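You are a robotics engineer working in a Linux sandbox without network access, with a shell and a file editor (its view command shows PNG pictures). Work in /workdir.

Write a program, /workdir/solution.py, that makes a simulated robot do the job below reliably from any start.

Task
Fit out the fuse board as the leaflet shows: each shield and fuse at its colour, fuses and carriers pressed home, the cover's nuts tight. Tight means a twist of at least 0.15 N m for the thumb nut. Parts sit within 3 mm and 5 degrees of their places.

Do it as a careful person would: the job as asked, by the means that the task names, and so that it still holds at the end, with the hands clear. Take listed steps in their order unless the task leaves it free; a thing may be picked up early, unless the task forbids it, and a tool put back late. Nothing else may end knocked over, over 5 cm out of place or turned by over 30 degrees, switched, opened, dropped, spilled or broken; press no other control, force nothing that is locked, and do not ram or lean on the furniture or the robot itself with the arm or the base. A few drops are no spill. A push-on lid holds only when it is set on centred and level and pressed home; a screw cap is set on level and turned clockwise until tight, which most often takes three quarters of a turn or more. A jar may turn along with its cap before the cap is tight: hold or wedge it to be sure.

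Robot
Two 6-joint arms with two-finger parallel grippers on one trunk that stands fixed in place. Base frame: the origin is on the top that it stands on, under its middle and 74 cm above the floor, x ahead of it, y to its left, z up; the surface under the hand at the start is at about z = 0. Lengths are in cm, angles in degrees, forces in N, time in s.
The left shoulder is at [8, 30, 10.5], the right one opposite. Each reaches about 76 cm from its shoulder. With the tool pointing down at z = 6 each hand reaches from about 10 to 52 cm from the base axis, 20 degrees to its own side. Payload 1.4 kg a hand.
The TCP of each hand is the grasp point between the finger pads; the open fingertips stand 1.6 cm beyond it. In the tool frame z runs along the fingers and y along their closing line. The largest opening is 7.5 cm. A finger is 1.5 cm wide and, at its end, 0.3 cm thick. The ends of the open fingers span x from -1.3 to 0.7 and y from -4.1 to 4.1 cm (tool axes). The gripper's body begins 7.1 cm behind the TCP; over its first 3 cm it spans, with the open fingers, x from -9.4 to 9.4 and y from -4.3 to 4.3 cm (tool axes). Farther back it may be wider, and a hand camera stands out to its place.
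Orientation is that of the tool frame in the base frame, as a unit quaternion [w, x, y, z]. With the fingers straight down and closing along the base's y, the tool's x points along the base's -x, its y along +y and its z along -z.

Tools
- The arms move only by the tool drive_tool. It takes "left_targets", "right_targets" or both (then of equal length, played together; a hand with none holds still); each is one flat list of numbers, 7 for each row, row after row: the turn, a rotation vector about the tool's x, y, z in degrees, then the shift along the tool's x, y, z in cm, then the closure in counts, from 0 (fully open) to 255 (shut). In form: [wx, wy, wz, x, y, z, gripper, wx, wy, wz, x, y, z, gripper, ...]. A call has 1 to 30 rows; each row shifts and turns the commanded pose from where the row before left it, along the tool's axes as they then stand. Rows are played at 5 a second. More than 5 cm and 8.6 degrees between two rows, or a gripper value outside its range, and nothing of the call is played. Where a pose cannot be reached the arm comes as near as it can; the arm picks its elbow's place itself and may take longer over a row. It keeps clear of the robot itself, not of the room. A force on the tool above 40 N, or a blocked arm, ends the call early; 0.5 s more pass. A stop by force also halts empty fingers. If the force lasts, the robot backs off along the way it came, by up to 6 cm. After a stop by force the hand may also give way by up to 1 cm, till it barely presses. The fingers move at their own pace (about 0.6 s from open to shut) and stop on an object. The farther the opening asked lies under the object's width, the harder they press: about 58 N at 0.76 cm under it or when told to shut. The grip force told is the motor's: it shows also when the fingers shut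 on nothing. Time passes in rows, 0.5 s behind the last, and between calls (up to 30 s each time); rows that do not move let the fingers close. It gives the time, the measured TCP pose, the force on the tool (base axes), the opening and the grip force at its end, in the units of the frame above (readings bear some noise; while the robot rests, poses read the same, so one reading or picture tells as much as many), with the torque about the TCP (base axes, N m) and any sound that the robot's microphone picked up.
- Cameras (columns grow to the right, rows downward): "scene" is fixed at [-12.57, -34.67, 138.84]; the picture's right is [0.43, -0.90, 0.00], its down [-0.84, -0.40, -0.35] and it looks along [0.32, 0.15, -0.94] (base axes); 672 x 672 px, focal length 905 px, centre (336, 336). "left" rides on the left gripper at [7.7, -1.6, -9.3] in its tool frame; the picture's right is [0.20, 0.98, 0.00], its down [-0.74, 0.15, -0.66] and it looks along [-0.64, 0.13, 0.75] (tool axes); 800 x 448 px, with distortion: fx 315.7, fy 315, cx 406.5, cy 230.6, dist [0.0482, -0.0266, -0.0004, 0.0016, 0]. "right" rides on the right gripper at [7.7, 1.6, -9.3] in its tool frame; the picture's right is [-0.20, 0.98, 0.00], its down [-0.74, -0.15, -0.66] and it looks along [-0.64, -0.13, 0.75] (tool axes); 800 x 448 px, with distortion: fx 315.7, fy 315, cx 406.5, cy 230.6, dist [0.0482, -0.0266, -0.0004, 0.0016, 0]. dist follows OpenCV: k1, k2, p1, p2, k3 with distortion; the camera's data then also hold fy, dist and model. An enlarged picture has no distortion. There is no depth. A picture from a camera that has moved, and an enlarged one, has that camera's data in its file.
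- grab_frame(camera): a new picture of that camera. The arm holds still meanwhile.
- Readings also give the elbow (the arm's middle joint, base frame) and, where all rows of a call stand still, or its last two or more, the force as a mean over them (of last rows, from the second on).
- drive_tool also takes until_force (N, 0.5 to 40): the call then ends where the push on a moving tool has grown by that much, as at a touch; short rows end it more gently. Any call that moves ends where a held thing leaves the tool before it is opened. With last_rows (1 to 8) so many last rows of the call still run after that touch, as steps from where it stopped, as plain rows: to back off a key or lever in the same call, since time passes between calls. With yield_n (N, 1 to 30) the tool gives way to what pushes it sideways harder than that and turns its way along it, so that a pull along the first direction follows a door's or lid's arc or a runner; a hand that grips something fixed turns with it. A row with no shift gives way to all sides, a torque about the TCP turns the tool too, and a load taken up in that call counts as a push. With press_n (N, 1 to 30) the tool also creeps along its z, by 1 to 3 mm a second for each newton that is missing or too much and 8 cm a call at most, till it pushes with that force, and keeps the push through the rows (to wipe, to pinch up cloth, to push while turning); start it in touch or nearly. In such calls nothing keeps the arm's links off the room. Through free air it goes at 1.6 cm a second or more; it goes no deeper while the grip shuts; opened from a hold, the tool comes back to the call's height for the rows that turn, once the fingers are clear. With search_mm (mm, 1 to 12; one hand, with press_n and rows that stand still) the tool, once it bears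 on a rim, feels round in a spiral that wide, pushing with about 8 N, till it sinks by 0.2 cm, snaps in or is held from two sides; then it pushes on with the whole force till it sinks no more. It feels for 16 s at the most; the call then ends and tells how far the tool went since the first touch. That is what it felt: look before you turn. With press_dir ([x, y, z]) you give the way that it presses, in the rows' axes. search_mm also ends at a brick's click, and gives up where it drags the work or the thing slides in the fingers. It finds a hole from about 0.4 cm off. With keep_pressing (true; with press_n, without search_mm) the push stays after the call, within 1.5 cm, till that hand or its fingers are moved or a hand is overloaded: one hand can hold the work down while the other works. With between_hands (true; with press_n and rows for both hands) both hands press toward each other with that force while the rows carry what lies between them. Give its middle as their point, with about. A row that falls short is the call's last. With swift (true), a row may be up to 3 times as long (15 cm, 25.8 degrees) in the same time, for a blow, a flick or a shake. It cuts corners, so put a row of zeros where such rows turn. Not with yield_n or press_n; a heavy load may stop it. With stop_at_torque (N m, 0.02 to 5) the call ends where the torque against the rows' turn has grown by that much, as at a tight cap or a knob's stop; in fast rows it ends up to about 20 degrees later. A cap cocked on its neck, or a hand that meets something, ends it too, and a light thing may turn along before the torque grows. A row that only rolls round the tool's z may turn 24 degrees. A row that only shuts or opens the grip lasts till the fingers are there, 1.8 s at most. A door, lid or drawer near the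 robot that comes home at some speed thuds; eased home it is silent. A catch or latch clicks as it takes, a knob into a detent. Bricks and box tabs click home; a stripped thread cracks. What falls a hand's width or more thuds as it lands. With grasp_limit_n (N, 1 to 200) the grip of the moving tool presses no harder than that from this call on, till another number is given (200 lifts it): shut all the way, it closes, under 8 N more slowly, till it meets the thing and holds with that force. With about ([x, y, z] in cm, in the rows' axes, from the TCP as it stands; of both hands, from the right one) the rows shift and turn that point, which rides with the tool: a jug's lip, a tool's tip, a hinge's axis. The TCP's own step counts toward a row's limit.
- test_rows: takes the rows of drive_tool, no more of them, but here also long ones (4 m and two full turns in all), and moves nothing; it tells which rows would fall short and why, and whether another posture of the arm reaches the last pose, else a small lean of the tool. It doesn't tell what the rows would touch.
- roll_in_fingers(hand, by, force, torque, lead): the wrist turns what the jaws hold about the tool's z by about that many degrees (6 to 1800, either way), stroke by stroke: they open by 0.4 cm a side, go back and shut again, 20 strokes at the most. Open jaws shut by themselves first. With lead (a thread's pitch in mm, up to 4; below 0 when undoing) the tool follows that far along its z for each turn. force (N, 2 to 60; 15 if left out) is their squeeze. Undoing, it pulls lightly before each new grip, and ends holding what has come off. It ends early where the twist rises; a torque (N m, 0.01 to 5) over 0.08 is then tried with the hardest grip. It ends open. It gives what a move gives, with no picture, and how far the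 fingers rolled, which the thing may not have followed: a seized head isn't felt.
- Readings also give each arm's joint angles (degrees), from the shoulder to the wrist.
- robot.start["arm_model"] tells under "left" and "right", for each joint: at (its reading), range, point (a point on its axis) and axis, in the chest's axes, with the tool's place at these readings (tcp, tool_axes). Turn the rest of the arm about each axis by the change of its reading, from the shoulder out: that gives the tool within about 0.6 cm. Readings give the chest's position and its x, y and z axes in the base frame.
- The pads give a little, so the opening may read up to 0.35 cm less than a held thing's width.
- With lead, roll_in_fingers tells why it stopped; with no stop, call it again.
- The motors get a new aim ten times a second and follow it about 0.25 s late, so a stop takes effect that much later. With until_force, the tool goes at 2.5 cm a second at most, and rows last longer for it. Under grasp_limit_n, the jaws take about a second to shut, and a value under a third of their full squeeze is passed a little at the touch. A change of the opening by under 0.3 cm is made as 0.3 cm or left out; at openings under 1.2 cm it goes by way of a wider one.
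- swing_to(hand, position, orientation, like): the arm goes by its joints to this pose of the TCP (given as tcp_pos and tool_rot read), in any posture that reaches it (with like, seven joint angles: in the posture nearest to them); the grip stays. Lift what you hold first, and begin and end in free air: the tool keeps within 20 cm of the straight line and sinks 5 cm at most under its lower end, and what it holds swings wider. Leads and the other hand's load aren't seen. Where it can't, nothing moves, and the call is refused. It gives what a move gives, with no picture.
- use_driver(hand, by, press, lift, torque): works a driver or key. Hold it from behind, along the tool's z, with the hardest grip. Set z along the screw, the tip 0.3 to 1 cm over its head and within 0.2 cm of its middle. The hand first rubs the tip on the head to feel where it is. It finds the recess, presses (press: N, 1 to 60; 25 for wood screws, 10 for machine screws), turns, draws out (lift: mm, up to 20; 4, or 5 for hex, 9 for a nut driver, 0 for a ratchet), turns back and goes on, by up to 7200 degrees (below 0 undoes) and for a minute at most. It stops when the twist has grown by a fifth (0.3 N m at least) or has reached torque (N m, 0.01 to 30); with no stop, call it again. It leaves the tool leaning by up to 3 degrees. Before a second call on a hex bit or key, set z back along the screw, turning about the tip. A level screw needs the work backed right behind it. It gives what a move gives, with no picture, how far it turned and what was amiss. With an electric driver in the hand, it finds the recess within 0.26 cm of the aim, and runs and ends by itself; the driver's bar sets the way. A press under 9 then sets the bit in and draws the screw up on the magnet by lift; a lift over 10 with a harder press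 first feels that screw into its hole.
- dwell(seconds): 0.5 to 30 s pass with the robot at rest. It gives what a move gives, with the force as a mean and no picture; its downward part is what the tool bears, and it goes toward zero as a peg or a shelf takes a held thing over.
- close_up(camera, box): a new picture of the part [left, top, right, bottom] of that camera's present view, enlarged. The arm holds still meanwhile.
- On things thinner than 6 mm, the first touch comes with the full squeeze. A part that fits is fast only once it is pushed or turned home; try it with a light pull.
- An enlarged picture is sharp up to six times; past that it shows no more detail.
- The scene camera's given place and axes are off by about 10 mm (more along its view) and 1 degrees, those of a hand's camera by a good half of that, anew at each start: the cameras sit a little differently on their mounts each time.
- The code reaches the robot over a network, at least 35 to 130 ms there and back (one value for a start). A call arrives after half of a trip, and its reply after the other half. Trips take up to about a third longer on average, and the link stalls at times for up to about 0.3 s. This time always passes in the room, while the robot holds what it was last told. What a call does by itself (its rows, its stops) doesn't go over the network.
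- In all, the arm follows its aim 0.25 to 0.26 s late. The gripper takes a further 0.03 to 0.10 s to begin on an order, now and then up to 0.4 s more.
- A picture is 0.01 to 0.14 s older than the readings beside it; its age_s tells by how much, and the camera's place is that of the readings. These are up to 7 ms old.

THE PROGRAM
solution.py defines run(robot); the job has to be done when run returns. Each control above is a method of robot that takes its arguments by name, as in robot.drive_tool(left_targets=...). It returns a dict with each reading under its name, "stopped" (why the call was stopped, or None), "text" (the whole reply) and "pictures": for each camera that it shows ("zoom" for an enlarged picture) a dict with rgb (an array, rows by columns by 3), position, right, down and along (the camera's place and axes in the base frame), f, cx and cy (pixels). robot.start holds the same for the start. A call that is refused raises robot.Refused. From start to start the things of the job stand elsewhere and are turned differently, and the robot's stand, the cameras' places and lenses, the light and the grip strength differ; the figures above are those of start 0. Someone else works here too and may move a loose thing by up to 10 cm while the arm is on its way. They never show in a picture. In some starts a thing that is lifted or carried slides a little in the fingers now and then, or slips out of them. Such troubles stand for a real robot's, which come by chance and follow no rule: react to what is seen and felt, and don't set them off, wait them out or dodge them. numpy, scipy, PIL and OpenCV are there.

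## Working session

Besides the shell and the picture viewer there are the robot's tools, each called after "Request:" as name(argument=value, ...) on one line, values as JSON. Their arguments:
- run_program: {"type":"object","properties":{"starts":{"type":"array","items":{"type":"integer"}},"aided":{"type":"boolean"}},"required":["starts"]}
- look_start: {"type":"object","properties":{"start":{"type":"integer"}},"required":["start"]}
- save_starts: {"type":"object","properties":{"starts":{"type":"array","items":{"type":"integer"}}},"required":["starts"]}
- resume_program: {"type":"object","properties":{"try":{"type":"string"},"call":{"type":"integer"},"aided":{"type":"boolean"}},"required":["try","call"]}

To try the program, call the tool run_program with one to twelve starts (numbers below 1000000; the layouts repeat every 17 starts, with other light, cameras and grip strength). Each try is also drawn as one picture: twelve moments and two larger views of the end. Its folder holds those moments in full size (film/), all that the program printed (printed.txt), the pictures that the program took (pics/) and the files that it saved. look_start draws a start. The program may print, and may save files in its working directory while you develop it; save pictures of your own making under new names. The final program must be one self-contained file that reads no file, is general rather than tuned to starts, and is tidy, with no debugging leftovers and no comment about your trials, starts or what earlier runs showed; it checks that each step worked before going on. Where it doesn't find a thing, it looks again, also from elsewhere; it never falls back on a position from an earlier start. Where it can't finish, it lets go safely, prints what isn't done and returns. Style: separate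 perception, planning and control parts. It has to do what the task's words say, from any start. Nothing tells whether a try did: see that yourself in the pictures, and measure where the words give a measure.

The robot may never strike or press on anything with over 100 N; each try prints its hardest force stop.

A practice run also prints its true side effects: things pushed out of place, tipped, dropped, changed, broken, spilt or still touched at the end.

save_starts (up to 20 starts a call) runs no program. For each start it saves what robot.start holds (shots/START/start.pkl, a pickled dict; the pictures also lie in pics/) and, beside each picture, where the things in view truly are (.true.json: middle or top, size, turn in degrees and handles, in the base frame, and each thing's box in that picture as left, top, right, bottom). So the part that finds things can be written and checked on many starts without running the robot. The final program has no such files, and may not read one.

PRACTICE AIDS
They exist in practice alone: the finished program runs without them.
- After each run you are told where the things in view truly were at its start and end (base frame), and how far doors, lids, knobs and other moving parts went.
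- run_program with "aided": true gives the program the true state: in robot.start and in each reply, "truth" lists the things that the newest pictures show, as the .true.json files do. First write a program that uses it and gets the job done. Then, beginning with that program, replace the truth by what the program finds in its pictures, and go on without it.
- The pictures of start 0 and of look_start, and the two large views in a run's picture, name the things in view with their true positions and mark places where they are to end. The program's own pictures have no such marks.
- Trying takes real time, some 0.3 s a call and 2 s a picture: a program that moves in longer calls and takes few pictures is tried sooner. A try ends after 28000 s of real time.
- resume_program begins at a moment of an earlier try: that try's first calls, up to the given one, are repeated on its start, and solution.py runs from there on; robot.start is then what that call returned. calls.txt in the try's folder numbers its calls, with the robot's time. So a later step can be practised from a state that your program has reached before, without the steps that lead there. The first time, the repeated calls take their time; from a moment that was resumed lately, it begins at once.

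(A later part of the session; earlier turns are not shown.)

View /workdir/v/a.png

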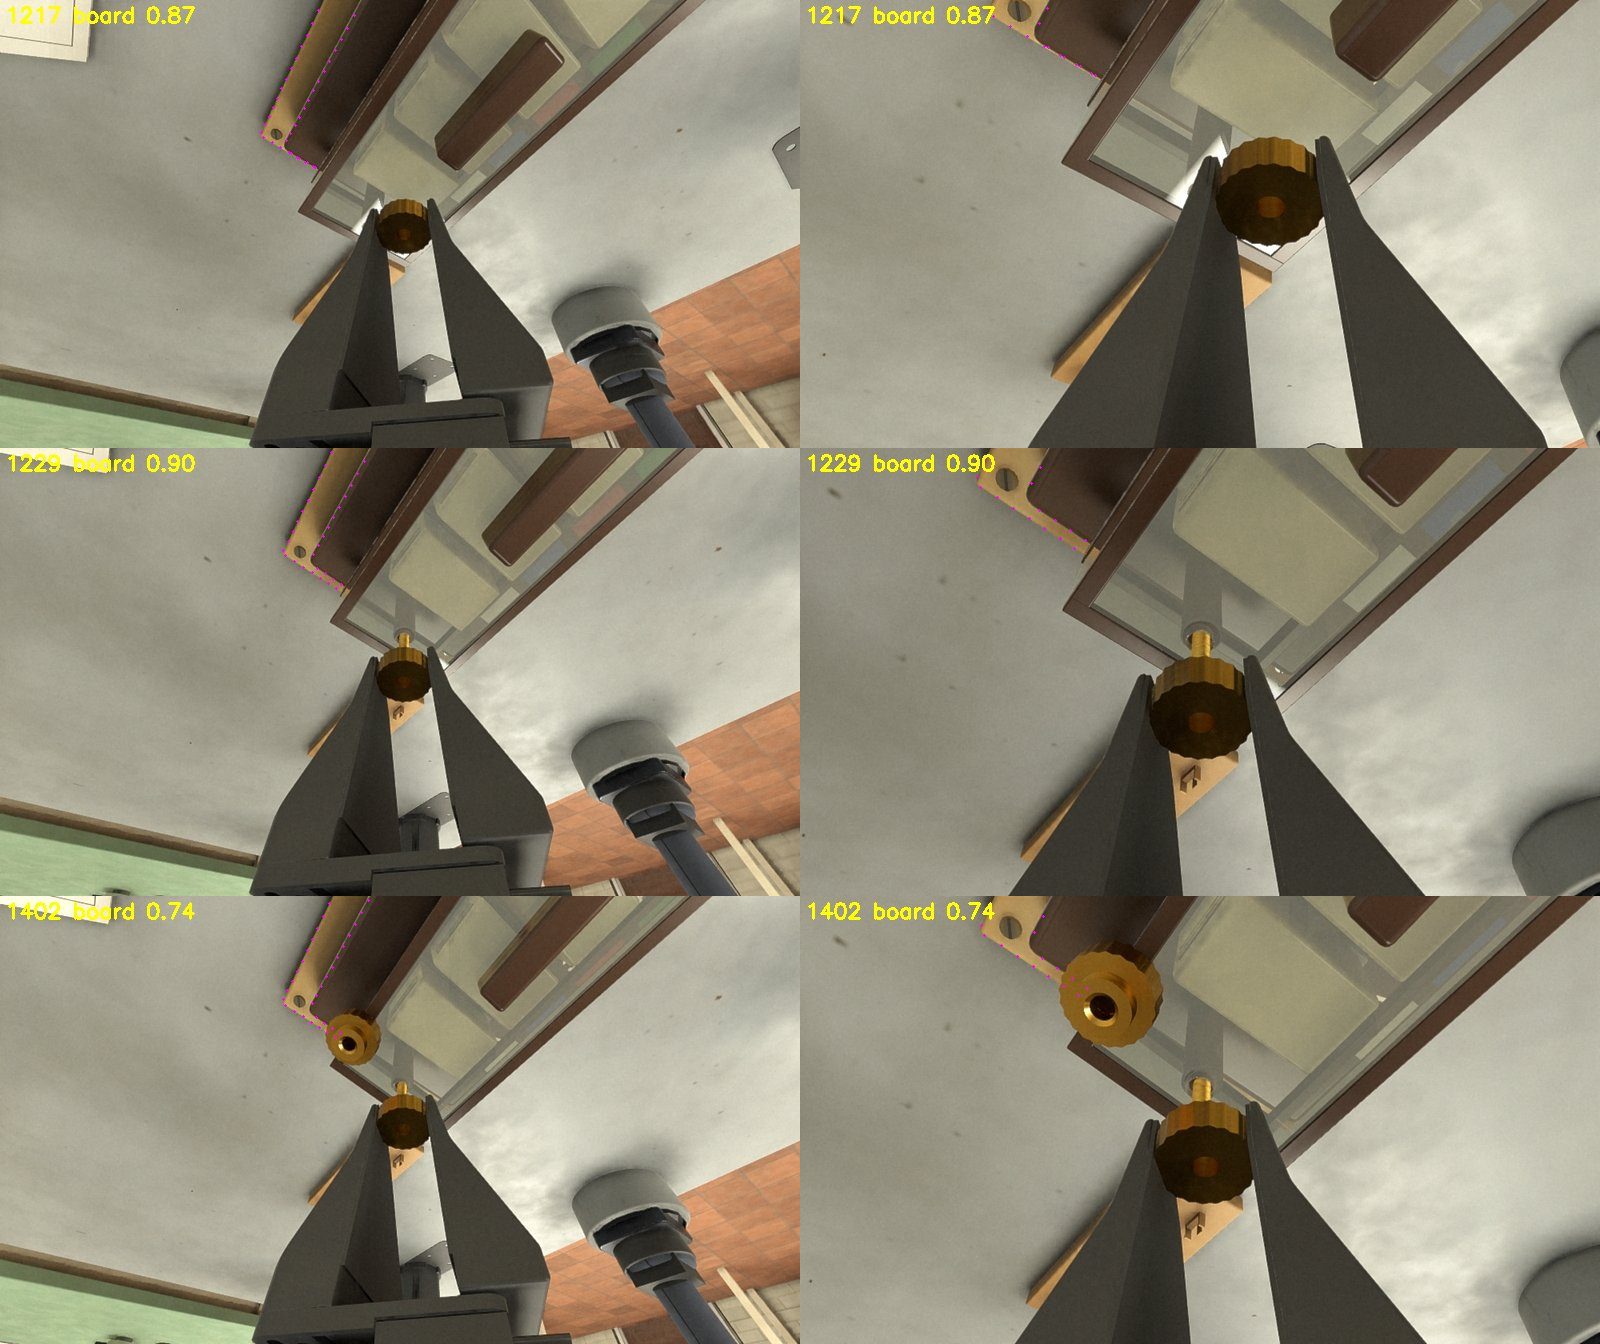

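```bash
cd /workdir && cat src/20_shape.py; sed -n 1,135p src/22_things.py; sed -n '/^def find_board/,/^def /p' src/34_detect.py; sed -n '/def fitted_bodies/,/^    def [a-z]*(self, thing/p' src/36_world.py | head -50; sed -n '/def seated/,$p' src/38_scout.py
```

```text
# ======================================================================================
# Models: the shapes of the things and of the hand, and the arm's kinematics
# ======================================================================================

ANY = (0, 0, 0)
EDGE, PAINT, FLANK = 0, 1, 2
Outline = namedtuple("Outline", "index points outward")


class Shape:
    """A thing as a camera sees it: samples along its edges, and the bodies that it is made of.

    A sample knows the normals of the two faces that meet in it, how round the edge is there, and
    which way the colour changes from the outside to the inside (ANY where that isn't known).
    """

    def __init__(self):
        self.solids = []
        self.table = np.zeros((0, 18))

    def add(self, points, along, face, side, radius, style, step, weight=1.0):
        parts = [(along, 3), (face, 3), (side, 3), (unit(step), 3), (radius, 1), (style, 1), (weight, 1)]
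        columns = [np.broadcast_to(np.asarray(value, float), (len(points), width)) for value, width in parts]
        self.table = np.vstack([self.table, np.hstack([points] + columns)])
        self.points, self.along, self.face, self.side, self.step = np.split(self.table[:, :15], 5, axis=1)
        self.radius, self.style, self.weight = self.table[:, 15:].T

    def edge(self, start, end, face, side, count, step, radius=0.0, style=EDGE, weight=1.0):
        along = unit(np.subtract(end, start))
        points = np.linspace(start + along * 0.1, end - along * 0.1, count)
        self.add(points, along, face, side, radius, style, step, weight)

    def patch(self, low, high, z, counts, step, facing=1):
        """A level rectangle that is painted on a face or, facing inward (-1), cut out of it."""
        for y, side in ((low[1], -Y), (high[1], Y)):
            self.edge((low[0], y, z), (high[0], y, z), Z, side * facing, counts[0], step, style=PAINT)
        for x, side in ((low[0], -X), (high[0], X)):
            self.edge((x, low[1], z), (x, high[1], z), Z, side * facing, counts[1], step, style=PAINT)

    def box(self, low, high, counts, step, radius=0.0, foot=True, solid=True, weight=1.0):
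        low, high = np.array(low, float), np.array(high, float)
        if solid:
            self.solids.append(Solid.box(low + 0.25 * radius, high - 0.25 * radius))
        half, axes = (high - low) / 2 - radius, np.eye(3)
        for k, first, second in itertools.product(range(3), (-1, 1), (-1, 1)):
            face, side = axes[(k + 1) % 3] * first, axes[(k + 2) % 3] * second
            if counts[k] and (foot or (face + side)[2] >= 0):
                middle, reach = (low + high) / 2 + (face + side) * half, axes[k] * half
                self.edge(middle - reach, middle + reach, face, side, counts[k], step, radius, EDGE, weight)

    def rim(self, centre, axis, size, count, step, radius=0.0, style=EDGE, facing=1, weight=1.0):
        spokes = circle(axis, count)
        points = centre + spokes * (size - radius * facing) - axis * radius
        self.add(points, np.cross(axis, spokes), axis, spokes * facing, radius, style, step, weight)

    def band(self, centre, axis, size, count, step):
        """A line round a rod where its colour changes."""
        spokes = circle(axis, count)
        self.add(centre + spokes * size, np.cross(axis, spokes), spokes, axis, 0, PAINT, step)

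    def rod(self, start, end, size, count, step, weight=1.0):
        self.edge(start, end, ANY, ANY, count, step, size, FLANK, weight)
        self.edge(end, start, ANY, ANY, count, step, size, FLANK, weight)
        self.solids.append(Solid.rod(start, end, size))

    def outline(self, eye):
        """The samples that show as a contour from an eye, given in the shape's own frame."""
        sight = unit(eye - self.points)
        on_face, on_side = dot(sight, self.face), dot(sight, self.side)
        outward = unit(np.cross(self.along, sight))
        lean = np.where(self.style == PAINT, dot(outward, self.side), dot(outward, self.face + self.side))
        outward *= np.where((self.style != FLANK) & (lean < 0), -1, 1)[:, None]
        back = sight - self.along * dot(sight, self.along)[:, None]
        share = np.clip(self.radius / norm(eye) / np.maximum(np.linalg.norm(back, axis=1), 0.05), 0, 0.9)[:, None]
        points = self.points + self.radius[:, None] * (outward * np.sqrt(1 - share ** 2) + unit(back) * share)
        contour = (np.maximum(on_face, on_side) > 0.05) & (np.minimum(on_face, on_side) <= 0)
        index = np.flatnonzero(np.select([self.style == EDGE, self.style == PAINT], [contour, on_face > 0.1], True))
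        index = index[~hidden(self.solids, eye, points[index] + outward[index] * 0.03, -0.02)]
        return Outline(index, points[index], outward[index])

    def bodies(self, pose):
        return [solid.at(pose) for solid in self.solids]


COLOURS = ("white", "blue", "red", "green")
TINTS = {"white": (1, 1, 1), "blue": (-0.5, -0.3, 0.8), "red": (0.8, -0.45, -0.4), "green": (-0.6, 0.7, -0.3),
         "cream": (0.6, 0.55, -0.3), "brass": (0.5, 0.1, -0.85), "wood": (0.5, 0.0, -0.85), "dark": (-1, -1, -1)}

# The board's frame: the origin on the table under the middle of the slots, x from white to green.
SLOT_PITCH = 3.4
BOARD_TOP = 4.2
PEDESTAL_TOP = 5.9
STUD_X = 8.3
PILLAR_TOP = 8.63
STUD_TOP = 10.14
CLIP_FLOOR = 6.12
CARRIER_LEVEL = 6.8
COVER_LEVEL = 8.3
NUT_LEVEL = 9.82
THREAD = 0.48    # how far a nut is screwed down from where its thread takes

SHIELD_HALF = np.array([1.45, 2.65, 0.5])
CARRIER_HALF = np.array([1.36, 2.3, 1.59])
COVER_HALF = np.array([9.6, 3.47, 2.6])
COVER_PLATE = 0.85
NUT_HALF = np.array([1.05, 1.05, 0.7])
REST_HALF = np.array([7.5, 2.8, 1.15])
CRADLES = [(x, 0, 0.75) for x in (-5.4, -1.8, 1.8, 5.4)]
CRADLE_FLOOR = 1.265
FUSE_SIZES = {"white": (0.3175, 1.15), "blue": (0.52, 1.3), "red": (0.635, 1.45), "green": (0.835, 1.75)}
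# The turns by which a thing that was dropped may topple, and those by which it may lean on something.
FALLS = {"shield": [Y * 90, X * 90], "carrier": [Y * 90, X * 90], "nut": [Y * 90, Y * 180]}
LEANS = {"shield": [Y * 45, X * 25], "carrier": [Y * 30, X * 30]}


def slot_x(slot):
    return (slot - 1.5) * SLOT_PITCH


def mouth(kind):
    """How far above its seat a fuse lies on its clips before it is pressed in."""
    return 0.35 + 0.6 * kind.half[0]


def board_shape():
    shape = Shape()
    for slot, step in enumerate([(1, 1, 1), (-0.1, 0.35, 0.93), (1, 0, 0), (-0.2, 0.95, 0.2)]):
        x = slot_x(slot)
        shape.patch((x - 1.3, -5.52), (x + 1.3, -4.71), BOARD_TOP + 0.02, (12, 4), step)
        shape.box((x - 1, -1.9, BOARD_TOP - 1), (x + 1, 1.9, PEDESTAL_TOP), (5, 8, 0), ANY, 0.2, False, weight=0.3)
    shape.box((-12.11, -7.5, 0.1), (16.93, 7.5, 1.14), (40, 24, 2), (0.3, -0.2, -0.9), 0.15)
    shape.box((-10.18, -5.76, 1.14), (14.96, 5.76, BOARD_TOP), (40, 20, 4), (-1, -0.9, -0.6), 0.46)
    shape.box((10.9, -3, BOARD_TOP), (13.9, 3, 5.11), (8, 16, 2), (1, 1, 0.8), 0.12)
    shape.box((11.8, -1.79, 5.11), (12.97, -0.44, 6.14), (4, 4, 2), (0, -1, -0.8), 0.15)
    for x in (-STUD_X, STUD_X):
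        shape.rod((x, 0, BOARD_TOP), (x, 0, PILLAR_TOP), 0.56, 10, ANY)
        shape.rim((x, 0, PILLAR_TOP), Z, 0.56, 16, ANY, 0.05)
        shape.rod((x, 0, PILLAR_TOP), (x, 0, STUD_TOP - 0.1), 0.25, 6, ANY)
    return shape


def shield_shape(colour):
    shape, step = Shape(), TINTS[colour]
    (width, length, height), inner_width, inner_length, radius = SHIELD_HALF, 1.07, 1.97, 0.08
    shape.box(-SHIELD_HALF, SHIELD_HALF, (12, 20, 4), step, radius, solid=False)
    for sign in (-1, 1):
        xs, ys = sorted((sign * inner_width, sign * width)), sorted((sign * inner_length, sign * length))
        shape.solids.append(Solid.box((xs[0], -length, -height), (xs[1], length, height)))
        shape.solids.append(Solid.box((-width, ys[0], -height), (width, ys[1], height)))
        x, y = sign * (inner_width + radius), sign * (inner_length + radius)
        for up in (-1, 1):
            z = up * (height - radius)
            shape.edge((x, -inner_length, z), (x, inner_length, z), Z * up, -X * sign, 14, step, radius)
            shape.edge((-inner_width, y, z), (inner_width, y, z), Z * up, -Y * sign, 8, step, radius)
    return shape


def fuse_shape(colour):
    shape, step = Shape(), TINTS[colour]
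    radius, length = FUSE_SIZES[colour]
    body = length - 0.5
    shape.rod(-Y * body, Y * body, radius - 0.02, 14, step)
    for way in (-Y, Y):
        shape.rod(way * body, way * length, radius, 3, ANY, 0.5)
        shape.rim(way * length, way, radius, 24, ANY, 0.05, weight=0.5)
        shape.band(way * body, way, radius, 28, step)
    return shape


def carrier_shape():
    shape = Shape()
    shape.box(-CARRIER_HALF, CARRIER_HALF, (12, 20, 14), TINTS["cream"], 0.08)
    return shape


def cover_shape():
    """The cover is clear; its dark frames, its handle and its holes show."""
    shape, step = Shape(), (-0.3, -0.68, -0.68)
    length, width, height = COVER_HALF
    shape.box((-length, -width, 0.71), (length, width, COVER_PLATE), (30, 12, 0), step, 0.03, False, False)
    shape.patch((-9.02, -2.89), (9.02, 2.89), COVER_PLATE, (30, 10), step, -1)
    shape.box((-2.465, -0.565, COVER_PLATE), (2.465, 0.565, height), (14, 4, 4), step, 0.15)
    for sign in (-1, 1):
        for x, y, z, side in ((length, width, 0.71, -Z), (9.5, 3.35, -1.96, Z), (9.5, 3.35, -height, -Z)):
            shape.edge((-x, sign * y, z), (x, sign * y, z), Y * sign, side, 24, step, style=PAINT)
            shape.edge((sign * x, -y, z), (sign * x, y, z), X * sign, side, 10, step, style=PAINT)
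        shape.rim(np.array([sign * STUD_X, 0, 0.8]), Z, 0.34, 12, TINTS["dark"], style=PAINT, weight=0.5)
    return shape


def nut_shape(glaring=False):
    shape, step = Shape(), TINTS["brass"]
    knurls, top, underside = 1.16, Z * NUT_HALF[2], -Z * 0.25
    shape.rod(underside, top, knurls, 6, step, 0.5)
    shape.rim(underside, -Z, knurls, 36, step, 0.02, weight=0.5)
    shape.rim(top, Z, knurls, 36, TINTS["white"] if glaring else step, 0.02, weight=0.5)
    shape.rim(top, Z, knurls, 36, TINTS["white"] if glaring else ANY, style=PAINT, weight=0.5)
    shape.rim(top, Z, 0.3, 24, ANY, style=PAINT)
    return shape


def toppled_nut_shape():
    """A nut with its hub, which doesn't show while it stands."""
    shape, foot = nut_shape(), -Z * NUT_HALF[2]
    shape.rod(foot, -Z * 0.25, 0.71, 3, ANY, 0.5)
    shape.rim(foot, -Z, 0.71, 24, ANY, style=PAINT)
    shape.rim(foot, -Z, 0.3, 24, ANY, style=PAINT)
    return shape


def rest_shape():
    shape = Shape()
    length, width, height = REST_HALF
    shape.box(-REST_HALF, (length, width, 1.0 - height), (30, 12, 2), TINTS["wood"], 0.15)
    return shape


def cradle(radius, length):
def find_board(views, guess, doubt, blocks):
    """The board's fit in views from a hand, where the guess is about doubt cm off."""
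    spread = spread_of(0.8, 0.8, 0.8, 2.5, 2.5, 2.5) * doubt ** 2
    found = fit(views, BOARD.shape, guess, spread, 0.3, blocks)
    if found.score < 0.55 or doubt > 1:
        poses = [stepped(guess, (0, 0, z * doubt, 0, 0, yaw * doubt)) for z in (-1, -0.5, 0, 0.5, 1) for yaw in (-1.5, 0, 1.5)]
        found = max(found, locate(views, BOARD.shape, poses, 2 * doubt, spread, blocks, 5, 0.25), key=lambda each: each.score)
    nudges = [sign * np.array(nudge) for sign in (-1, 1) for nudge in
              ((0.7, 0, 0, 0, 0, 0), (1.5, 0, 0, 0, 0, 0), (0, 0.6, 0, 0, 0, 0), (0, 0, 1.2, 0, 0, 0), (0, 0, 0, 0, 3, 0), (0, 0, 0, 0, 0, 3))]
    return climb(views, BOARD.shape, found, nudges, spread, blocks, 0.82)


def sight_board(views):
    def fitted_bodies(self, board=None):
        board = self.board if board is None else board
        return [solid.at(board @ thing.home) for thing in self.fitted() for solid in thing.kind.solids]

    def fixtures(self):
        """The bodies that stay where they are."""
        bodies = BOARD.shape.bodies(self.board) + self.fitted_bodies()
        return bodies + (LEAFLET.shape.bodies(self.leaflet) if self.leaflet is not None else [])

    def known(self, kind=None):
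        return [thing for thing in self.loose(kind) if thing.score > 0]

    def burden(self, thing):
    def seated(self, arm, thing, home):
        """How a thing that was let go at its home is shifted and turned from there; None if it doesn't show."""
        kind = thing.kind
        try:
            board = self.board(arm, home[:3, 3], blocks=[solid.at(self.world.board @ home) for solid in kind.solids])
        except Setback:
            return None
        home = board @ (upright(home[:3, 3], 0) if kind.family == "fuse" else home)
        view = arm.look(zoom_for(arm, home[:3, 3], 2 * kind.half.max() + 2.5), home[:3, 3])
        sight = np.abs(carry(inverse(home), view.eye)[:2])
        turns = (8, 0.02, 4) if kind.family == "fuse" else (2, 2, 2)
        spread = spread_of(*np.where(sight == sight.max(), 0.005, 0.3), 0.3, *turns)
        blocks = self.world.fixtures() if kind.family in ("shield", "carrier") else []
        poses = [raised(home, height) for height in (0, 0.35, 0.7)]
        if kind.family == "fuse":
            poses += [stepped(home, (0, 0, 0.35, tilt, 0, 0)) for tilt in (-12, 12)]
        found = max((fit([view], kind.shape, pose, spread, 0.15, blocks) for pose in poses), key=lambda each: each.score)
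        if found.score < 0.5 or kind.family == "fuse" and not stands_out(view, kind, found):
            return None
        thing.take(found)
        return step_between(home, found.pose)
```

```bash
cd /workdir && cat src/30_vision.py; cat src/32_calibration.py; cat dev/fl.py
```

```text
# ======================================================================================
# Perception
# ======================================================================================

Fit = namedtuple("Fit", "pose spread score")
Edges = namedtuple("Edges", "view points normals targets weights found")


def spread_of(*deviations):
    return np.diag(np.square(np.array(deviations, float)))


def camera_pose(picture):
    return frame(picture["position"], squared_up(np.column_stack([picture[k] for k in ("right", "down", "along")])))


class View:
    """A picture without distortion, with the place of its camera and the bodies that stand in its way."""

    def __init__(self, rgb, focal, centre, pose, blocks=()):
        self.log = np.add(rgb, 8, dtype=np.float32)
        np.log(cv2.GaussianBlur(self.log, (0, 0), 0.8, dst=self.log), out=self.log)
        self.size = np.array(rgb.shape[1::-1])
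        self.focal, self.centre = focal, np.array(centre) - 0.5
        self.pose, self.blocks = pose, list(blocks)

    @property
    def eye(self):
        return self.pose[:3, 3]

    def local(self, points):
        return (np.asarray(points, float) - self.eye) @ self.pose[:3, :3]

    def project(self, local):
        return local[..., :2] * (self.focal / np.maximum(local[..., 2:], 1e-3)) + self.centre.astype(local.dtype)

    def pixels(self, points):
        return self.project(self.local(points))

    def scale(self, point):
        """Pixels to a cm at a point."""
        return self.focal / max(self.local(point)[2], 2.0)

    def ground(self, pixel, height):
        """The point at a height that shows at a pixel; far away where the pixel looks above it."""
        ray = self.pose[:3, :3] @ np.r_[(pixel - self.centre) / self.focal, 1]
        return self.eye + ray * (height - self.eye[2]) / min(ray[2], -0.02)

    def shows(self, points, blocks=(), border=3):
        pixels = self.pixels(points)
        shown = ((pixels > border) & (pixels < self.size - 1 - border)).all(1) & (self.local(points)[:, 2] > 2)
        shown[shown] = ~hidden(self.blocks + list(blocks), self.eye, points[shown], 0.03)
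        return shown

    def sample(self, pixels):
        """The logarithm of the colour at some pixels."""
        pixels = pixels.astype(np.float32)
        return cv2.remap(self.log, pixels[..., 0], pixels[..., 1], cv2.INTER_LINEAR, borderMode=cv2.BORDER_REPLICATE)

    def colours(self, points):
        return self.sample(self.pixels(points)[None])[0]

    def contour(self, shape, pose, blocks=()):
        """The samples of a shape that show in this picture, in the shape's frame."""
        outline = shape.outline(carry(inverse(pose), self.eye))
        shown = self.shows(carry(pose, outline.points), blocks)
        return Outline(*(column[shown] for column in outline))

    def share(self, shape, pose, blocks):
        """How much of a shape's contour shows."""
        whole = shape.outline(carry(inverse(pose), self.eye))
        return len(self.contour(shape, pose, blocks).index) / max(len(whole.index), 1)

    def rates(self, pose, points, normals):
        """Pixels that points of a thing move along normals with each shift and turn of the thing."""
        local = self.local(carry(pose, points))
        depth = local[:, 2:]
        rate = np.hstack([normals / depth, -dot(normals, local[:, :2])[:, None] / depth ** 2]) * self.focal
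        rate = rate @ self.pose[:3, :3].T @ pose[:3, :3]
        return np.hstack([rate, np.radians(np.cross(points, rate))])


def find_edges(view, shape, pose, reach, blocks):
    """Looks across a shape's contour, reach pixels each way, for the edges of the picture."""
    index, points, outward = view.contour(shape, pose, blocks)
    if len(index) == 0:
        return None
    pixels = view.pixels(carry(pose, points))
    tangents = unit(view.pixels(carry(pose, points + 0.01 * shape.along[index])) - pixels)
    normals = tangents[:, ::-1] * (1, -1)
    normals *= np.where(dot(normals, view.pixels(carry(pose, points + 0.01 * outward)) - pixels) < 0, -1, 1)[:, None]
    offsets = np.arange(-reach - 1, reach + 2)
    lines = pixels[:, None] + normals[:, None] * offsets[:, None]
    colours = sum(np.exp(view.sample(lines + tangents[:, None] * side)) for side in (-1.5, 0, 1.5)) / 3
    change, step, offsets = (colours[:, :-2] - colours[:, 2:]) / 2, shape.step[index], offsets[1:-1]
    strength = np.where(step.any(1)[:, None], dot(change, step[:, None]), np.linalg.norm(change, axis=2))
    pale = (step[:, :2].min(1) > 0.5)[:, None]    # in shade, white and cream may be darker than what lies behind them
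    strength = np.maximum(strength, -0.4 * change.sum(2) * pale)
    strength = np.maximum(strength, dot(change, (step - step.mean(1, keepdims=True))[:, None]))
    middle = strength[:, 1:-1]
    peaks = np.where((middle > strength[:, :-2]) & (middle >= strength[:, 2:]), middle, 0)
    best = np.argmax(np.sqrt(np.maximum(peaks, 0)) * np.exp(-0.5 * (offsets[1:-1] / reach) ** 2), axis=1)
    rows = np.arange(len(index))
    before, peak, after = (strength[rows, best + k] for k in range(3))
    shift = offsets[best + 1] + np.clip(0.5 * (before - after) / np.minimum(before - 2 * peak + after, -1e-6), -1, 1)
    found = peaks[rows, best] > 2.5
    return Edges(view, points, normals, pixels + normals * shift[:, None], shape.weight[index],
                 found * np.clip(peak / 8, 0, 1))


def misses(edges, pose):
    return dot(edges.targets - edges.view.pixels(carry(pose, edges.points)), edges.normals)


def fit(views, shape, guess, spread, reach, blocks=(), start=None):
    """Lays a shape onto the edges in some pictures.

    The guess may be off as the covariance spread says; edges are sought within reach cm of it. The
    score is the share of the contour that an edge bears out.
    """
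    pose, prior = guess if start is None else start, np.linalg.inv(spread)
    scales = [view.scale(pose[:3, 3]) for view in views]
    reaches = [reach]
    while reaches[-1] * max(scales) > 4:
        reaches.append(reaches[-1] * 0.6)
    for reach in reaches + reaches[-1:]:
        spans = [max(3, round(reach * scale)) for scale in scales]
        seen = [(find_edges(view, shape, pose, span, blocks), span) for view, span in zip(views, spans)]
        seen = [(edges, span) for edges, span in seen if edges]
        if not seen:
            return Fit(guess, spread, 0.0)
        for lap in range(4):
            matrix, pull = prior.copy(), -prior @ step_between(guess, pose)
            for edges, span in seen:
                miss, rates = misses(edges, pose), edges.view.rates(pose, edges.points, edges.normals)
                slack = max(0.8, span * 0.5 * 0.6 ** lap)
                weights = edges.weights * edges.found / (1 + (miss / slack) ** 2) ** 2 / slack ** 2
                matrix += rates.T @ (rates * weights[:, None])
                pull += rates.T @ (weights * miss)
            pose = stepped(pose, np.linalg.solve(matrix, pull))
    agreed = total = 0
    for edges, _ in seen:
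        close = np.abs(misses(edges, pose)) < max(1.0, 0.03 * edges.view.scale(pose[:3, 3]))
        agreed += edges.weights @ (close & (edges.found > 0))
        total += edges.weights.sum()
    step = step_between(guess, pose)
    likely = step @ prior @ step < 60
    return Fit(pose, np.linalg.inv(matrix), likely * agreed / (total + 3))


def scan(view, shape, poses, radius, blocks=(), grain=0.15, normal=Z):
    """Slides a shape from each pose over the plane with the given normal, within radius cm.

    Gives (contrast, pose) for the place where the colours inside and outside its contour differ most
    in the expected way, the best first.
    """
    results = []
    for pose in poses:
        index, points, outward = view.contour(shape, pose, blocks)
        known = shape.step[index].any(1)
        if known.sum() < 8:
            continue
        index, points, outward = index[known], carry(pose, points[known]), outward[known] @ pose[:3, :3].T
        place = pose[:3, 3]
        gap = max(grain, 1.5 / view.scale(place))
        span = np.arange(-math.ceil(radius / gap / 1.2), math.ceil(radius / gap / 1.2) + 1) * gap * 1.2
        shifts = grid(span, span) @ circle(normal, 4)[:2]
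        slides = (shifts @ view.pose[:3, :3]).astype(np.float32)[:, None]
        inner, outer = (view.sample(view.project(view.local(points + outward * side).astype(np.float32) + slides))
                        for side in (-gap, gap))
        weights = shape.weight[index]
        contrast = np.tanh(dot(inner - outer, shape.step[index]) / 0.25) @ weights / (weights.sum() + 6)
        best = np.argmax(contrast)
        results.append((contrast[best], shifted(pose, shifts[best])))
    return sorted(results, key=lambda result: -result[0])


def locate(views, shape, poses, radius, spread, blocks=(), tries=2, grain=0.15, normal=Z):
    """Scans the first picture from some poses and fits the shape at the best places."""
    fits = [fit(views, shape, pose, spread, 2 * grain, blocks)
            for contrast, pose in scan(views[0], shape, poses, radius, blocks, grain, normal)[:tries] if contrast > 0.2]
    return max(fits, key=lambda found: found.score, default=Fit(poses[0], spread, 0.0))


def climb(views, shape, found, nudges, spread, blocks, good):
    """Fits anew from beside a fit, for as long as that does better and the score isn't good."""
    while found.score < good:
        fits = [fit(views, shape, stepped(found.pose, nudge), spread, 0.5, blocks) for nudge in nudges]
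        best = max(fits, key=lambda each: each.score)
        if best.score < found.score + 0.02:
            break
        found = best
    return found

def camera_doubt(camera, pose, size):
    """The covariance of where a thing seems to be, seen by a camera whose mount is off by about size."""
    between = inverse(pose) @ camera
    rotation, place = between[:3, :3], between[:3, 3]
    effect = np.block([[rotation, np.radians(np.cross(place, rotation.T).T)], [np.zeros((3, 3)), rotation]])
    return effect @ spread_of(0.7, 0.7, 1.6, 0.8, 0.8, 0.8) @ effect.T * size ** 2


def find_mount(shots, nominal):
    """A hand camera's true pose in the tool frame, from (view, opening) pairs that show the fingers."""
    first, opening = shots[0]
    for view, _ in shots:
        view.pose, view.blocks = np.eye(4), []
    tool = inverse(nominal)
    spread = camera_doubt(np.eye(4), tool, 0.6)
    starts = [shifted(tool, Z * depth) for depth in np.arange(-2.4, 2.5, 0.4)]
    start = locate([first], finger_shape(opening), starts, 1.6, spread, tries=3, grain=0.1).pose
    scores = []
    for view, opening in shots:
        tool, spread, score = fit([view], finger_shape(opening), tool, spread, 0.12, start=start)
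        start = tool
        scores.append(score)
    return inverse(tool), min(scores)


class Calibration:
    """How far the arms' true joint angles lie from their readings, and where the board stands.

    Each joint has an offset, gives way under the arm's weight and trails by its play when it moves.
    A Kalman filter learns these from things that are seen to lie flat and from the board.
    """

    SLOTS = {"left": slice(0, 18), "right": slice(18, 36)}

    def __init__(self):
        mean = [0, 0, 0, 0, 0, 0] + [0, 0.3, 0.5, 1.8, 0, 0] + [0.15, 0.05, 0.05, 0.05, 0.05, 0.05]
        deviation = [1, 1, 1.2, 2.5, 2, 2] + [0, 0.5, 0.7, 1.5, 1.2, 0] + [0.05] * 6
        self.state = np.array(mean * 2 + [0, 0, 0], float)
        self.spread = spread_of(*deviation * 2, 4, 4, 6)
        self.board_known = False

    @property
    def board(self):
        return upright((*self.state[36:38], 0), self.state[38])

    def set_board(self, pose):
        self.state[36:] = *pose[:2, 3], bearing(pose[:3, 0])
        self.board_known = True

    @staticmethod
    def terms(kin, joints, heading):
        return np.hstack([np.eye(6), np.diag(kin.loads(joints)), -np.diag(heading)])

    def bend(self, side, kin, joints, heading):
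        return self.terms(kin, joints, heading) @ self.state[self.SLOTS[side]]

    def learn(self, side, kin, joints, heading, seen, height=None):
        """Takes in a fit of the board or, with a height, of a thing that lies flat at that height."""
        place, rotation = seen.pose[:3, 3], seen.pose[:3, :3]
        rates = np.zeros((6, len(self.state)))
        jacobian = kin.jacobian(joints + self.bend(side, kin, joints, heading), place)[1]
        rates[:, self.SLOTS[side]] = jacobian @ self.terms(kin, joints, heading)
        if height is None:
            rates[[0, 1, 5], [36, 37, 38]] = -1
            error, rows = np.r_[place - self.board[:3, 3], turn_of(rotation @ self.board[:3, :3].T)], slice(6)
        else:
            up = rotation[:, 2] * np.sign(rotation[2, 2])
            error, rows = np.r_[0, 0, place[2] - height, np.degrees(np.cross(Z, up))], slice(2, 5)
        axes = np.kron(np.eye(2), rotation)
        noise = 4 * axes @ seen.spread @ axes.T + spread_of(0.06, 0.06, 0.08, 0.2, 0.2, 0.2)
        rates, error, noise = rates[rows], error[rows], noise[rows, rows]
        drift = np.zeros(len(self.state))
        drift[self.SLOTS[side]][:6] = 0.03 ** 2
        spread = self.spread + np.diag(drift)
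        surprise = np.linalg.inv(rates @ spread @ rates.T + noise)
        if error @ surprise @ error > 60:
            return False
        gain = spread @ rates.T @ surprise
        self.state = self.state - gain @ error
        self.spread = spread - gain @ rates @ spread
        return True

import sys,pickle; sys.path.insert(0,'/workdir/dev')
from sol import *
np.set_printoptions(precision=2,suppress=True,linewidth=200)
def load(run,names=None,lo=0,hi=99999):
    f=open('/workdir/runs/%s/fits.pkl'%run,'rb')
    while True:
        try: x=pickle.load(f)
        except EOFError: return
        if (names is None or x[0] in names) and lo<=x[1]<=hi: yield x
def views(x):
    out=[]
    for png,f,c,p,b in x[4]:
        raw=cv2.imdecode(png,1); v=View(raw,f,c,p,b); v.raw=raw; out.append(v)
    return out
def draw(v,items,tag=''):
    im=np.ascontiguousarray(v.raw[...,::-1]).copy()
    for k,(shape,pose) in enumerate(items):
        for u in v.pixels(carry(pose,v.contour(shape,pose).points)): cv2.circle(im,tuple(u.round().astype(int).tolist()),2,[(255,0,255),(0,255,0),(255,255,0)][k%3],-1)
    cv2.putText(im,tag,(5,22),0,.7,(0,255,255),2); return im
```

```bash
cd /workdir && sed -n '135,242p' src/22_things.py; sed -n 1,75p src/36_world.py; cat dev/harness.py | head -150
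```

```text
def cradle(radius, length):
    """The side plates and end tabs between which a fuse lies in the rest, in the fuse's frame."""
    parts = [((-radius - 0.17, length - 0.5, -radius), (radius + 0.17, length - 0.05, 0.22)),
             ((-0.25, length - 0.05, -radius), (0.25, length + 0.45, 0.05))]
    return [Solid.box(*part).at(upright((0, 0, 0), yaw)) for part in parts for yaw in (0, 180)]


def leaflet_shape():
    """The leaflet stands like a tent; its printed face looks along -y."""
    shape = Shape()
    half, foot, top = 21.0, 9.65, np.array([0, 3.6, 26.5])
    low, rise = np.array([0, -foot, 0]), unit(top + Y * foot)
    facing = np.cross(X, rise)
    shape.edge(low - X * half, low + X * half, facing, -rise, 60, (1, 1, 0.7), style=PAINT)
    for side in (-X, X):
        shape.edge(low + side * half, low + side * half + rise * 16, facing, side, 20, (1, 1, 0.7), style=PAINT)
    shape.solids.append(Solid([corner + side * half for corner in (low, top, Y * foot) for side in (-X, X)]))
    return shape


class Kind:
    """One sort of thing: its shape, its colour, and how high its middle is when it lies on the table."""

    def __init__(self, family, colour, shape, half, count=1):
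        self.family, self.colour, self.shape, self.half, self.count = family, colour, shape, np.array(half), count
        self.looks = [shape] + ([nut_shape(glaring=True)] if family == "nut" else [])
        self.toppled_shape = toppled_nut_shape() if family == "nut" else shape
        self.falls, self.leans = FALLS.get(family, []), LEANS.get(family, [])
        self.name = "%s %s" % (colour, family) if family in ("shield", "fuse") else family
        self.height = 0.0 if family in ("board", "leaflet") else self.half[2]
        self.depth_doubt = 0.7 if family in ("fuse", "nut") else 0    # the height of small things can't be told so well
        self.flat = 10 if self.depth_doubt else math.degrees(0.38 / self.half.max())    # the slope that passes for level
        self.solids = shape.solids if family in ("board", "leaflet", "shield") else [Solid.box(-self.half, self.half)]
        self.hull = Solid.box(-self.half - 0.2, self.half + 0.2)
        if family == "cover":
            self.solids = [Solid.box(-self.half, (*self.half[:2], COVER_PLATE))] + shape.solids

    def rise(self, rotation):
        """How far the middle is above the lowest point when the thing is turned so."""
        return self.half @ np.abs(rotation[2, :3])


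BOARD = Kind("board", "brown", board_shape(), (14.5, 7.5, 5))
LEAFLET = Kind("leaflet", "white", leaflet_shape(), (21, 9.65, 13))
REST = Kind("rest", "wood", rest_shape(), REST_HALF)
SHIELDS = [Kind("shield", colour, shield_shape(colour), SHIELD_HALF) for colour in COLOURS]
FUSES = [Kind("fuse", colour, fuse_shape(colour), np.array(FUSE_SIZES[colour])[[0, 1, 0]]) for colour in COLOURS]
CARRIER = Kind("carrier", "cream", carrier_shape(), CARRIER_HALF, 4)
COVER = Kind("cover", "dark", cover_shape(), COVER_HALF)
NUT = Kind("nut", "brass", nut_shape(), NUT_HALF, 2)
LOOSE = [REST, COVER, CARRIER, *SHIELDS, NUT, *FUSES]


# A finger in the tool frame, from its tip back: z, x of its front edge, x of its back edge, thickness.
FINGER = np.array([(1.62, 0.71, -0.65, 0.3), (-1.19, 0.7, -2.85, 0.77), (-4.5, 0.76, -5.4, 2.13),
                   (-7.1, 0.76, -7.4, 2.13)])
FINGERTIP = FINGER[0, 0]
WIDEST = 7.5


@lru_cache(64)
def finger_shape(opening):
    shape, step = Shape(), TINTS["dark"]
    for sign in (-1, 1):
        def at(x, thickness, z):
            return np.array([x, sign * (opening / 2 + thickness), z])

        inward = -Y * sign
        shape.edge(at(0.71, 0, 1.4), at(0.65, 0, -1), inward, X, 12, step)
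        shape.edge(at(0.45, 0, 1.6), at(-0.8, 0, 1.43), inward, Z, 8, step)
        shape.edge(at(-0.8, 0, 1.38), at(-5.03, 0.17, -4), inward, unit((-1, 0, 0.6)), 30, step)
        shape.edge(at(0.7, 0.32, 1.4), at(0.72, 0.77, -1.19), unit((0, sign, 0.2)), X, 16, step)
        shape.edge(at(0.72, 0.77, -1.19), at(0.76, 2.13, -4.5), unit((0, sign, 0.4)), X, 16, step)
    return shape


@lru_cache(64)
def hand_solids(opening):
    """The fingers and the gripper's body in the tool frame, for what they hide from a camera."""
    solids = [Solid.box((-9.4, -4.3, -22), (1.0, 4.3, -7.1))]
    for sign, pair in itertools.product((-1, 1), zip(FINGER, FINGER[1:])):
        solids.append(Solid([(x, sign * (opening / 2 + out), z) for z, front, back, thickness in pair
                             for x in (front, back) for out in (0, thickness)]))
    return solids


@lru_cache(64)
def finger_points(opening):
    """Points on the fingers' surface, close together near the tips."""
    points = []
    for z in (FINGERTIP, 1.2, 0.7, 0.1, -0.5, -1.2, -2, -3, -4, -5, -6):
        front, back, thickness = (np.interp(-z, -FINGER[:, 0], FINGER[:, k]) for k in (1, 2, 3))
        points += [(x, sign * (opening / 2 + out), z) for x in np.linspace(back, front, 3 + int((front - back) / 0.9))
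                   for out in (0, thickness) for sign in (-1, 1)]
    return np.array(points)


def grid(*ranges):
    return np.array(list(itertools.product(*ranges)), float)


def body_points(camera):
    """Points on the gripper's body and on the camera that rides at the given place."""
    body = grid(np.linspace(-9.4, 0.8, 7), np.linspace(-4.3, 4.3, 6), (-7.1, -10))
    wrist = grid((-8.4, -4.4, -0.4), (-4, 0, 4), (-14, -18, -22, -26))
    lens = grid((-1.7, 0, 1.7), (-1.7, 0, 1.7), (-2, 0, 2)) + camera
    return np.vstack([body, wrist, lens, np.linspace((0, 0, -12), camera, 6)])


def straightened(kind, pose):
    """A pose with the turn that the thing's symmetry leaves free chosen so that its z points up."""
    place, rotation = pose[:3, 3], pose[:3, :3]
    if kind.family == "fuse":
        across = unit(np.cross(rotation[:, 1], Z))
        return frame(place, np.column_stack([across, rotation[:, 1], np.cross(across, rotation[:, 1])]))
    if kind.family == "shield" and rotation[2, 2] < 0:
        return stepped(pose, (0, 0, 0, 0, 180, 0))
    if kind is NUT and abs(rotation[2, 2]) < 0.6:    # on its edge
        across = unit(np.cross(rotation[:, 2], Z))
        return frame(place, np.column_stack([np.cross(across, rotation[:, 2]), across, rotation[:, 2]]))
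    return pose


def slope(pose):
    return math.degrees(math.acos(np.clip(pose[2, 2], -1, 1)))


def toppled(kind, pose):
    return bool(kind.falls) and slope(pose) > 55


def settled(kind, pose):
    """The pose on the table that a tilted thing comes to rest in."""
    if not toppled(kind, pose):
        return upright((*pose[:2, 3], kind.height), bearing(pose[:3, 0]))
    plumb = pose[:3, np.abs(pose[2, :3]).argmax()]
    rotation = Rotation.align_vectors(Z * np.sign(plumb[2]), plumb)[0].as_matrix() @ pose[:3, :3]
    return frame((*pose[:2, 3], kind.rise(rotation)), rotation)


class Thing:
    """A loose thing. Its score tells how well its place is borne out; at 0 it has to be found again."""

    def __init__(self, kind, found):
        self.kind, self.home, self.held = kind, None, False
        self.pose, self.score = straightened(kind, found.pose), found.score

    def take(self, found):
        """Takes a new pose; of those that look the same, the one that is turned least from the last."""
        pose = straightened(self.kind, found.pose)
        yaw = bearing(self.pose[:3, 0] @ pose[:3, :3])
        yaw = yaw if self.kind is NUT else 180 * round(yaw / 180)
        self.pose, self.score = straightened(self.kind, stepped(pose, (0, 0, 0, 0, 0, yaw))), found.score

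    @property
    def place(self):
        return self.pose[:3, 3]

    @property
    def on_table(self):
        return slope(self.pose) < self.kind.flat and self.place[2] < self.kind.height + 0.3

    @property
    def toppled(self):
        return toppled(self.kind, self.pose)

    @property
    def ready(self):
        """Whether it lies so that it can be taken straight to its seat."""
        return self.on_table if self.kind.family == "fuse" else not self.toppled

    def bodies(self):
        return [solid.at(self.pose) for solid in self.kind.solids]

    def moved_to(self, pose):
        return Thing(self.kind, Fit(pose, None, 1.0))


class World:
    """What is known about the board, the leaflet and the loose things."""

    def __init__(self, calibration):
        self.calibration, self.leaflet, self.things = calibration, None, []
import sol, os, pickle, time, sys
from sol import *
np.set_printoptions(precision=2,suppress=True,linewidth=220)
S=dict(n=0,calls=0,truth=None,robot=None,last=None,pics=True)
LOG=open('log.txt','a')
def log(*a): print('[%d]'%S['calls'],*a,file=LOG,flush=True)
class Spy:
    def __init__(s,r): s.r=r; s.start=r.start; s.Refused=r.Refused
    def __getattr__(s,n):
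        f=getattr(s.r,n)
        def g(**k):
            o=f(**k); S['calls']+=1; S['last']=o
            if o.get('truth') is not None: S['truth']=o['truth']
            if o.get('sound') or o.get('stopped'): log('   ..',n,'sound:',o.get('sound'),'stopped:',o.get('stopped'),o.get('left_ft_force'),o.get('right_ft_force'))
            elif any(w in o['text'] for w in('click','thud','crack','sound')): log('   ..',n,[l for l in o['text'].split('\n') if any(w in l for w in('click','thud','crack','sound'))])
            return o
        return g
FITS=[]
_fit=sol.fit
def fit_(views,shape,*a,**k):
    f=_fit(views,shape,*a,**k); FITS.append((views,shape,f,k.get('blocks',a[3] if len(a)>3 else ()),[v.pose for v in views])); return f
sol.fit=fit_
def snap(tag,view,items=()):
    if not S['pics']: return
    os.makedirs('dbg',exist_ok=True); im=np.ascontiguousarray(view.raw[...,::-1])
    for shape,pose,blocks in items:
        for u in view.pixels(carry(pose,view.contour(shape,pose,blocks).points)): cv2.circle(im,tuple(u.round().astype(int).tolist()),1,(255,0,255),-1)
    cv2.putText(im,'%d %s'%(S['calls'],tag),(5,22),0,.7,(0,255,255),2); S['n']+=1
    cv2.imwrite('dbg/%04d_%02d_%s.jpg'%(S['calls'],S['n']%100,tag.split()[0]),im,[1,85])
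def wrap_scout(name):
    f=getattr(Scout,name)
    def g(self,arm,*a,**k):
        FITS.clear()
        try: return f(self,arm,*a,**k)
        finally:
            if name=='thing': FITS[:]=[x for x in FITS if x[1] in a[0].kind.looks+[a[0].kind.toppled_shape]]
            if FITS:
                views,shape,b,blocks,poses=max([x for x in FITS if name=='board' or x[1] is not BOARD.shape] or FITS,key=lambda x:x[2].score)
                for v,p in zip(views,poses):
                    keep=v.pose; v.pose=p; snap('%s %.2f'%(name,b.score),v,[(shape,b.pose,blocks)]); v.pose=keep
                extra=''
                with open('fits.pkl','ab') as fh: pickle.dump((name,S['calls'],arm.side,next((k.name for k in LOOSE+[BOARD] if k.shape is shape),None),[(cv2.imencode('.png',v.raw)[1],v.focal,v.centre+.5,p,v.blocks) for v,p in zip(views,poses)],b,blocks,arm.tool,arm.opening),fh)
                if name=='board': extra='off %s'%step_between(self.world.board,views[0].pose@inverse(poses[0])@b.pose)+' B %s'%self.world.calibration.state[36:]
                if name=='thing': extra='%s -> %s %.0f %.0f %.2f'%(a[0].kind.name,a[0].place,slope(a[0].pose),bearing(a[0].pose[:3,0]),a[0].score)
                if name=='held': extra='grip %s w %.2f'%(np.r_[inverse(arm.hold)[:3,3],turn_of(DOWN.T@inverse(arm.hold)[:3,:3])],arm.opening)
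                log('  ',name,arm.side[0],'%.2f'%b.score,b.pose[:3,3],'slope %.1f'%slope(b.pose),'yaw %.1f'%bearing(b.pose[:3,0]),extra)
    setattr(Scout,name,g)
for n in('board','thing','held','seated'): wrap_scout(n)
def true(name,near=None):
    tt=[t for t in S['truth'] or [] if t['name']==name]
    if near is not None and tt: tt=[min(tt,key=lambda t:norm(np.array(t['centre'])-near))]
    return [(t['centre'],t.get('yaw',t.get('turn')),t.get('tilt'),t.get('foot_top_z')) for t in tt]
NAME=lambda k:{'shield':k.colour+' fuse shield','fuse':k.colour+' cartridge fuse','carrier':'fuse carrier','cover':'fuse cover','nut':'thumb nut','rest':'fuse rest'}[k.family]
def checkpoint(job,tag):
    keep=job.robot
    for o in (job,job.scout,*job.arms): o.robot=None
    pickle.dump((job,S['calls'],keep.start,[LOOSE.index(t.kind) for t in job.world.things]),open('cp_%s.pkl'%tag,'wb'))
    for o in (job,job.scout,*job.arms): o.robot=keep
    log('checkpoint',tag)
def restore(path,robot):
    job,S['calls'],start,kinds=pickle.load(open(path,'rb')); r=Spy(robot); r.start=start
    for o in (job,job.scout,*job.arms): o.robot=r
    for t,k in zip(job.world.things,kinds): t.kind=LOOSE[k]
    for a in job.arms: a.__dict__.setdefault('askew',False); a.__dict__.setdefault('usual_lag',{way: np.array([0.2, 0.45, 0.5, 0.45, 0.25, 0.35]) for way in (-1, 1)})
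    job.world.misses=[]; job.search=None; job.begun=[]; job.world.__dict__.setdefault('upset',set()); job.world.upset={k for k in LOOSE if k.name in {u.name for u in job.world.upset}}
    return job

sol.ATTEMPTS=9
sol.print=lambda *a: log('!!',*a)
_obs=World.observe
def obs(self,view,*a,**k):
    before={t:(t.place.copy(),t.score) for t in self.things}; t0=time.time(); _obs(self,view,*a,**k)
    ch=['%s %s %.2f'%(t.kind.name,t.place.round(1).tolist(),t.score) for t in self.loose() if t not in before or norm(before[t][0]-t.place)>1 or abs(before[t][1]-t.score)>.3]
    snap('observe',view,[(t.kind.shape,t.pose,()) for t in self.known()]); log('   observe %.1fs'%(time.time()-t0),'; '.join(ch))
World.observe=obs
_choose=Planner.choose
def choose(self,*a):
    t,m=_choose(self,*a); log('   choose',t.kind.name,t.place,m.arm.side,'cost %.1f'%m.cost,'open %.1f'%m.opening,'skew',m.grip.skew,'lean %.0f'%(180-slope(t.pose@m.grip.pose)),'direct' if m.goal is not None else 'relay'); return t,m
Planner.choose=choose

_vi=View.__init__
def vi(self,rgb,*a,**k): _vi(self,rgb,*a,**k); self.raw=rgb
View.__init__=vi

def wrap_arm(name):
    f=getattr(Arm,name)
    def g(self,*a,**k):
        o=f(self,*a,**k); log('   %s'%name,'' if o is None else '%.2f'%o,'z %.2f'%self.tool[2,3],'F',self.force,'w',self.opening); return o
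    setattr(Arm,name,g)
for n in('lower','press','shut'): wrap_arm(n)
_follow=Arm.follow
def follow(self,path,pace=3.5,*a,**k):
    a0,j0=self.aim+self.push,self.joints
    _follow(self,path,pace,*a,**k)
    with open('lag.pkl','ab') as fh: pickle.dump((S['calls'],self.side,a0,j0,self.aim,self.joints,self.heading,self.held.kind.name if self.held else None,[sys._getframe(i).f_code.co_name for i in range(1,6)],step_between(self.kin.pose(path[-1]),self.tool)),fh)
Arm.follow=follow
_seated=Scout.seated
def seated(self,arm,thing,home):
    o=_seated(self,arm,thing,home); log('>> seated',thing.kind.name,o,true(NAME(thing.kind),carry(self.world.board,home[:3,3]))); return o
Scout.seated=seated
_tighten=Job.tighten
def tighten(self,arm,*a):
    t0=arm.twist; TW.clear(); o=_tighten(self,arm,*a); log('   tighten',t0,'->',TW,o); return o
Job.tighten=tighten

TW=[]
_glide=Arm.glide
def glide(self,*a,**k):
    try: return _glide(self,*a,**k)
    finally: TW.append(self.twist if self.closure==255 else '|'); del TW[:-80]
Arm.glide=glide
_screw=Job.screw_down
def screw(self,arm,place):
    TW.clear()
    try: return _screw(self,arm,place)
    finally: pass
Job.screw_down=screw
_tg=Job.tighten
def tg(self,arm,*a):
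    log('   strokes',[t for t in TW if t!='|']); return _tg(self,arm,*a)
Job.tighten=tg
_route=Planner.route
def route(self,arm,goal):
    try: return _route(self,arm,goal)
    except Setback:
        keep=arm.robot
        for a in self.arms: a.robot=None
        pickle.dump((self,arm.side,goal),open('route_%d.pkl'%S['calls'],'wb'))
        for a in self.arms: a.robot=keep
        raise
Planner.route=route
```

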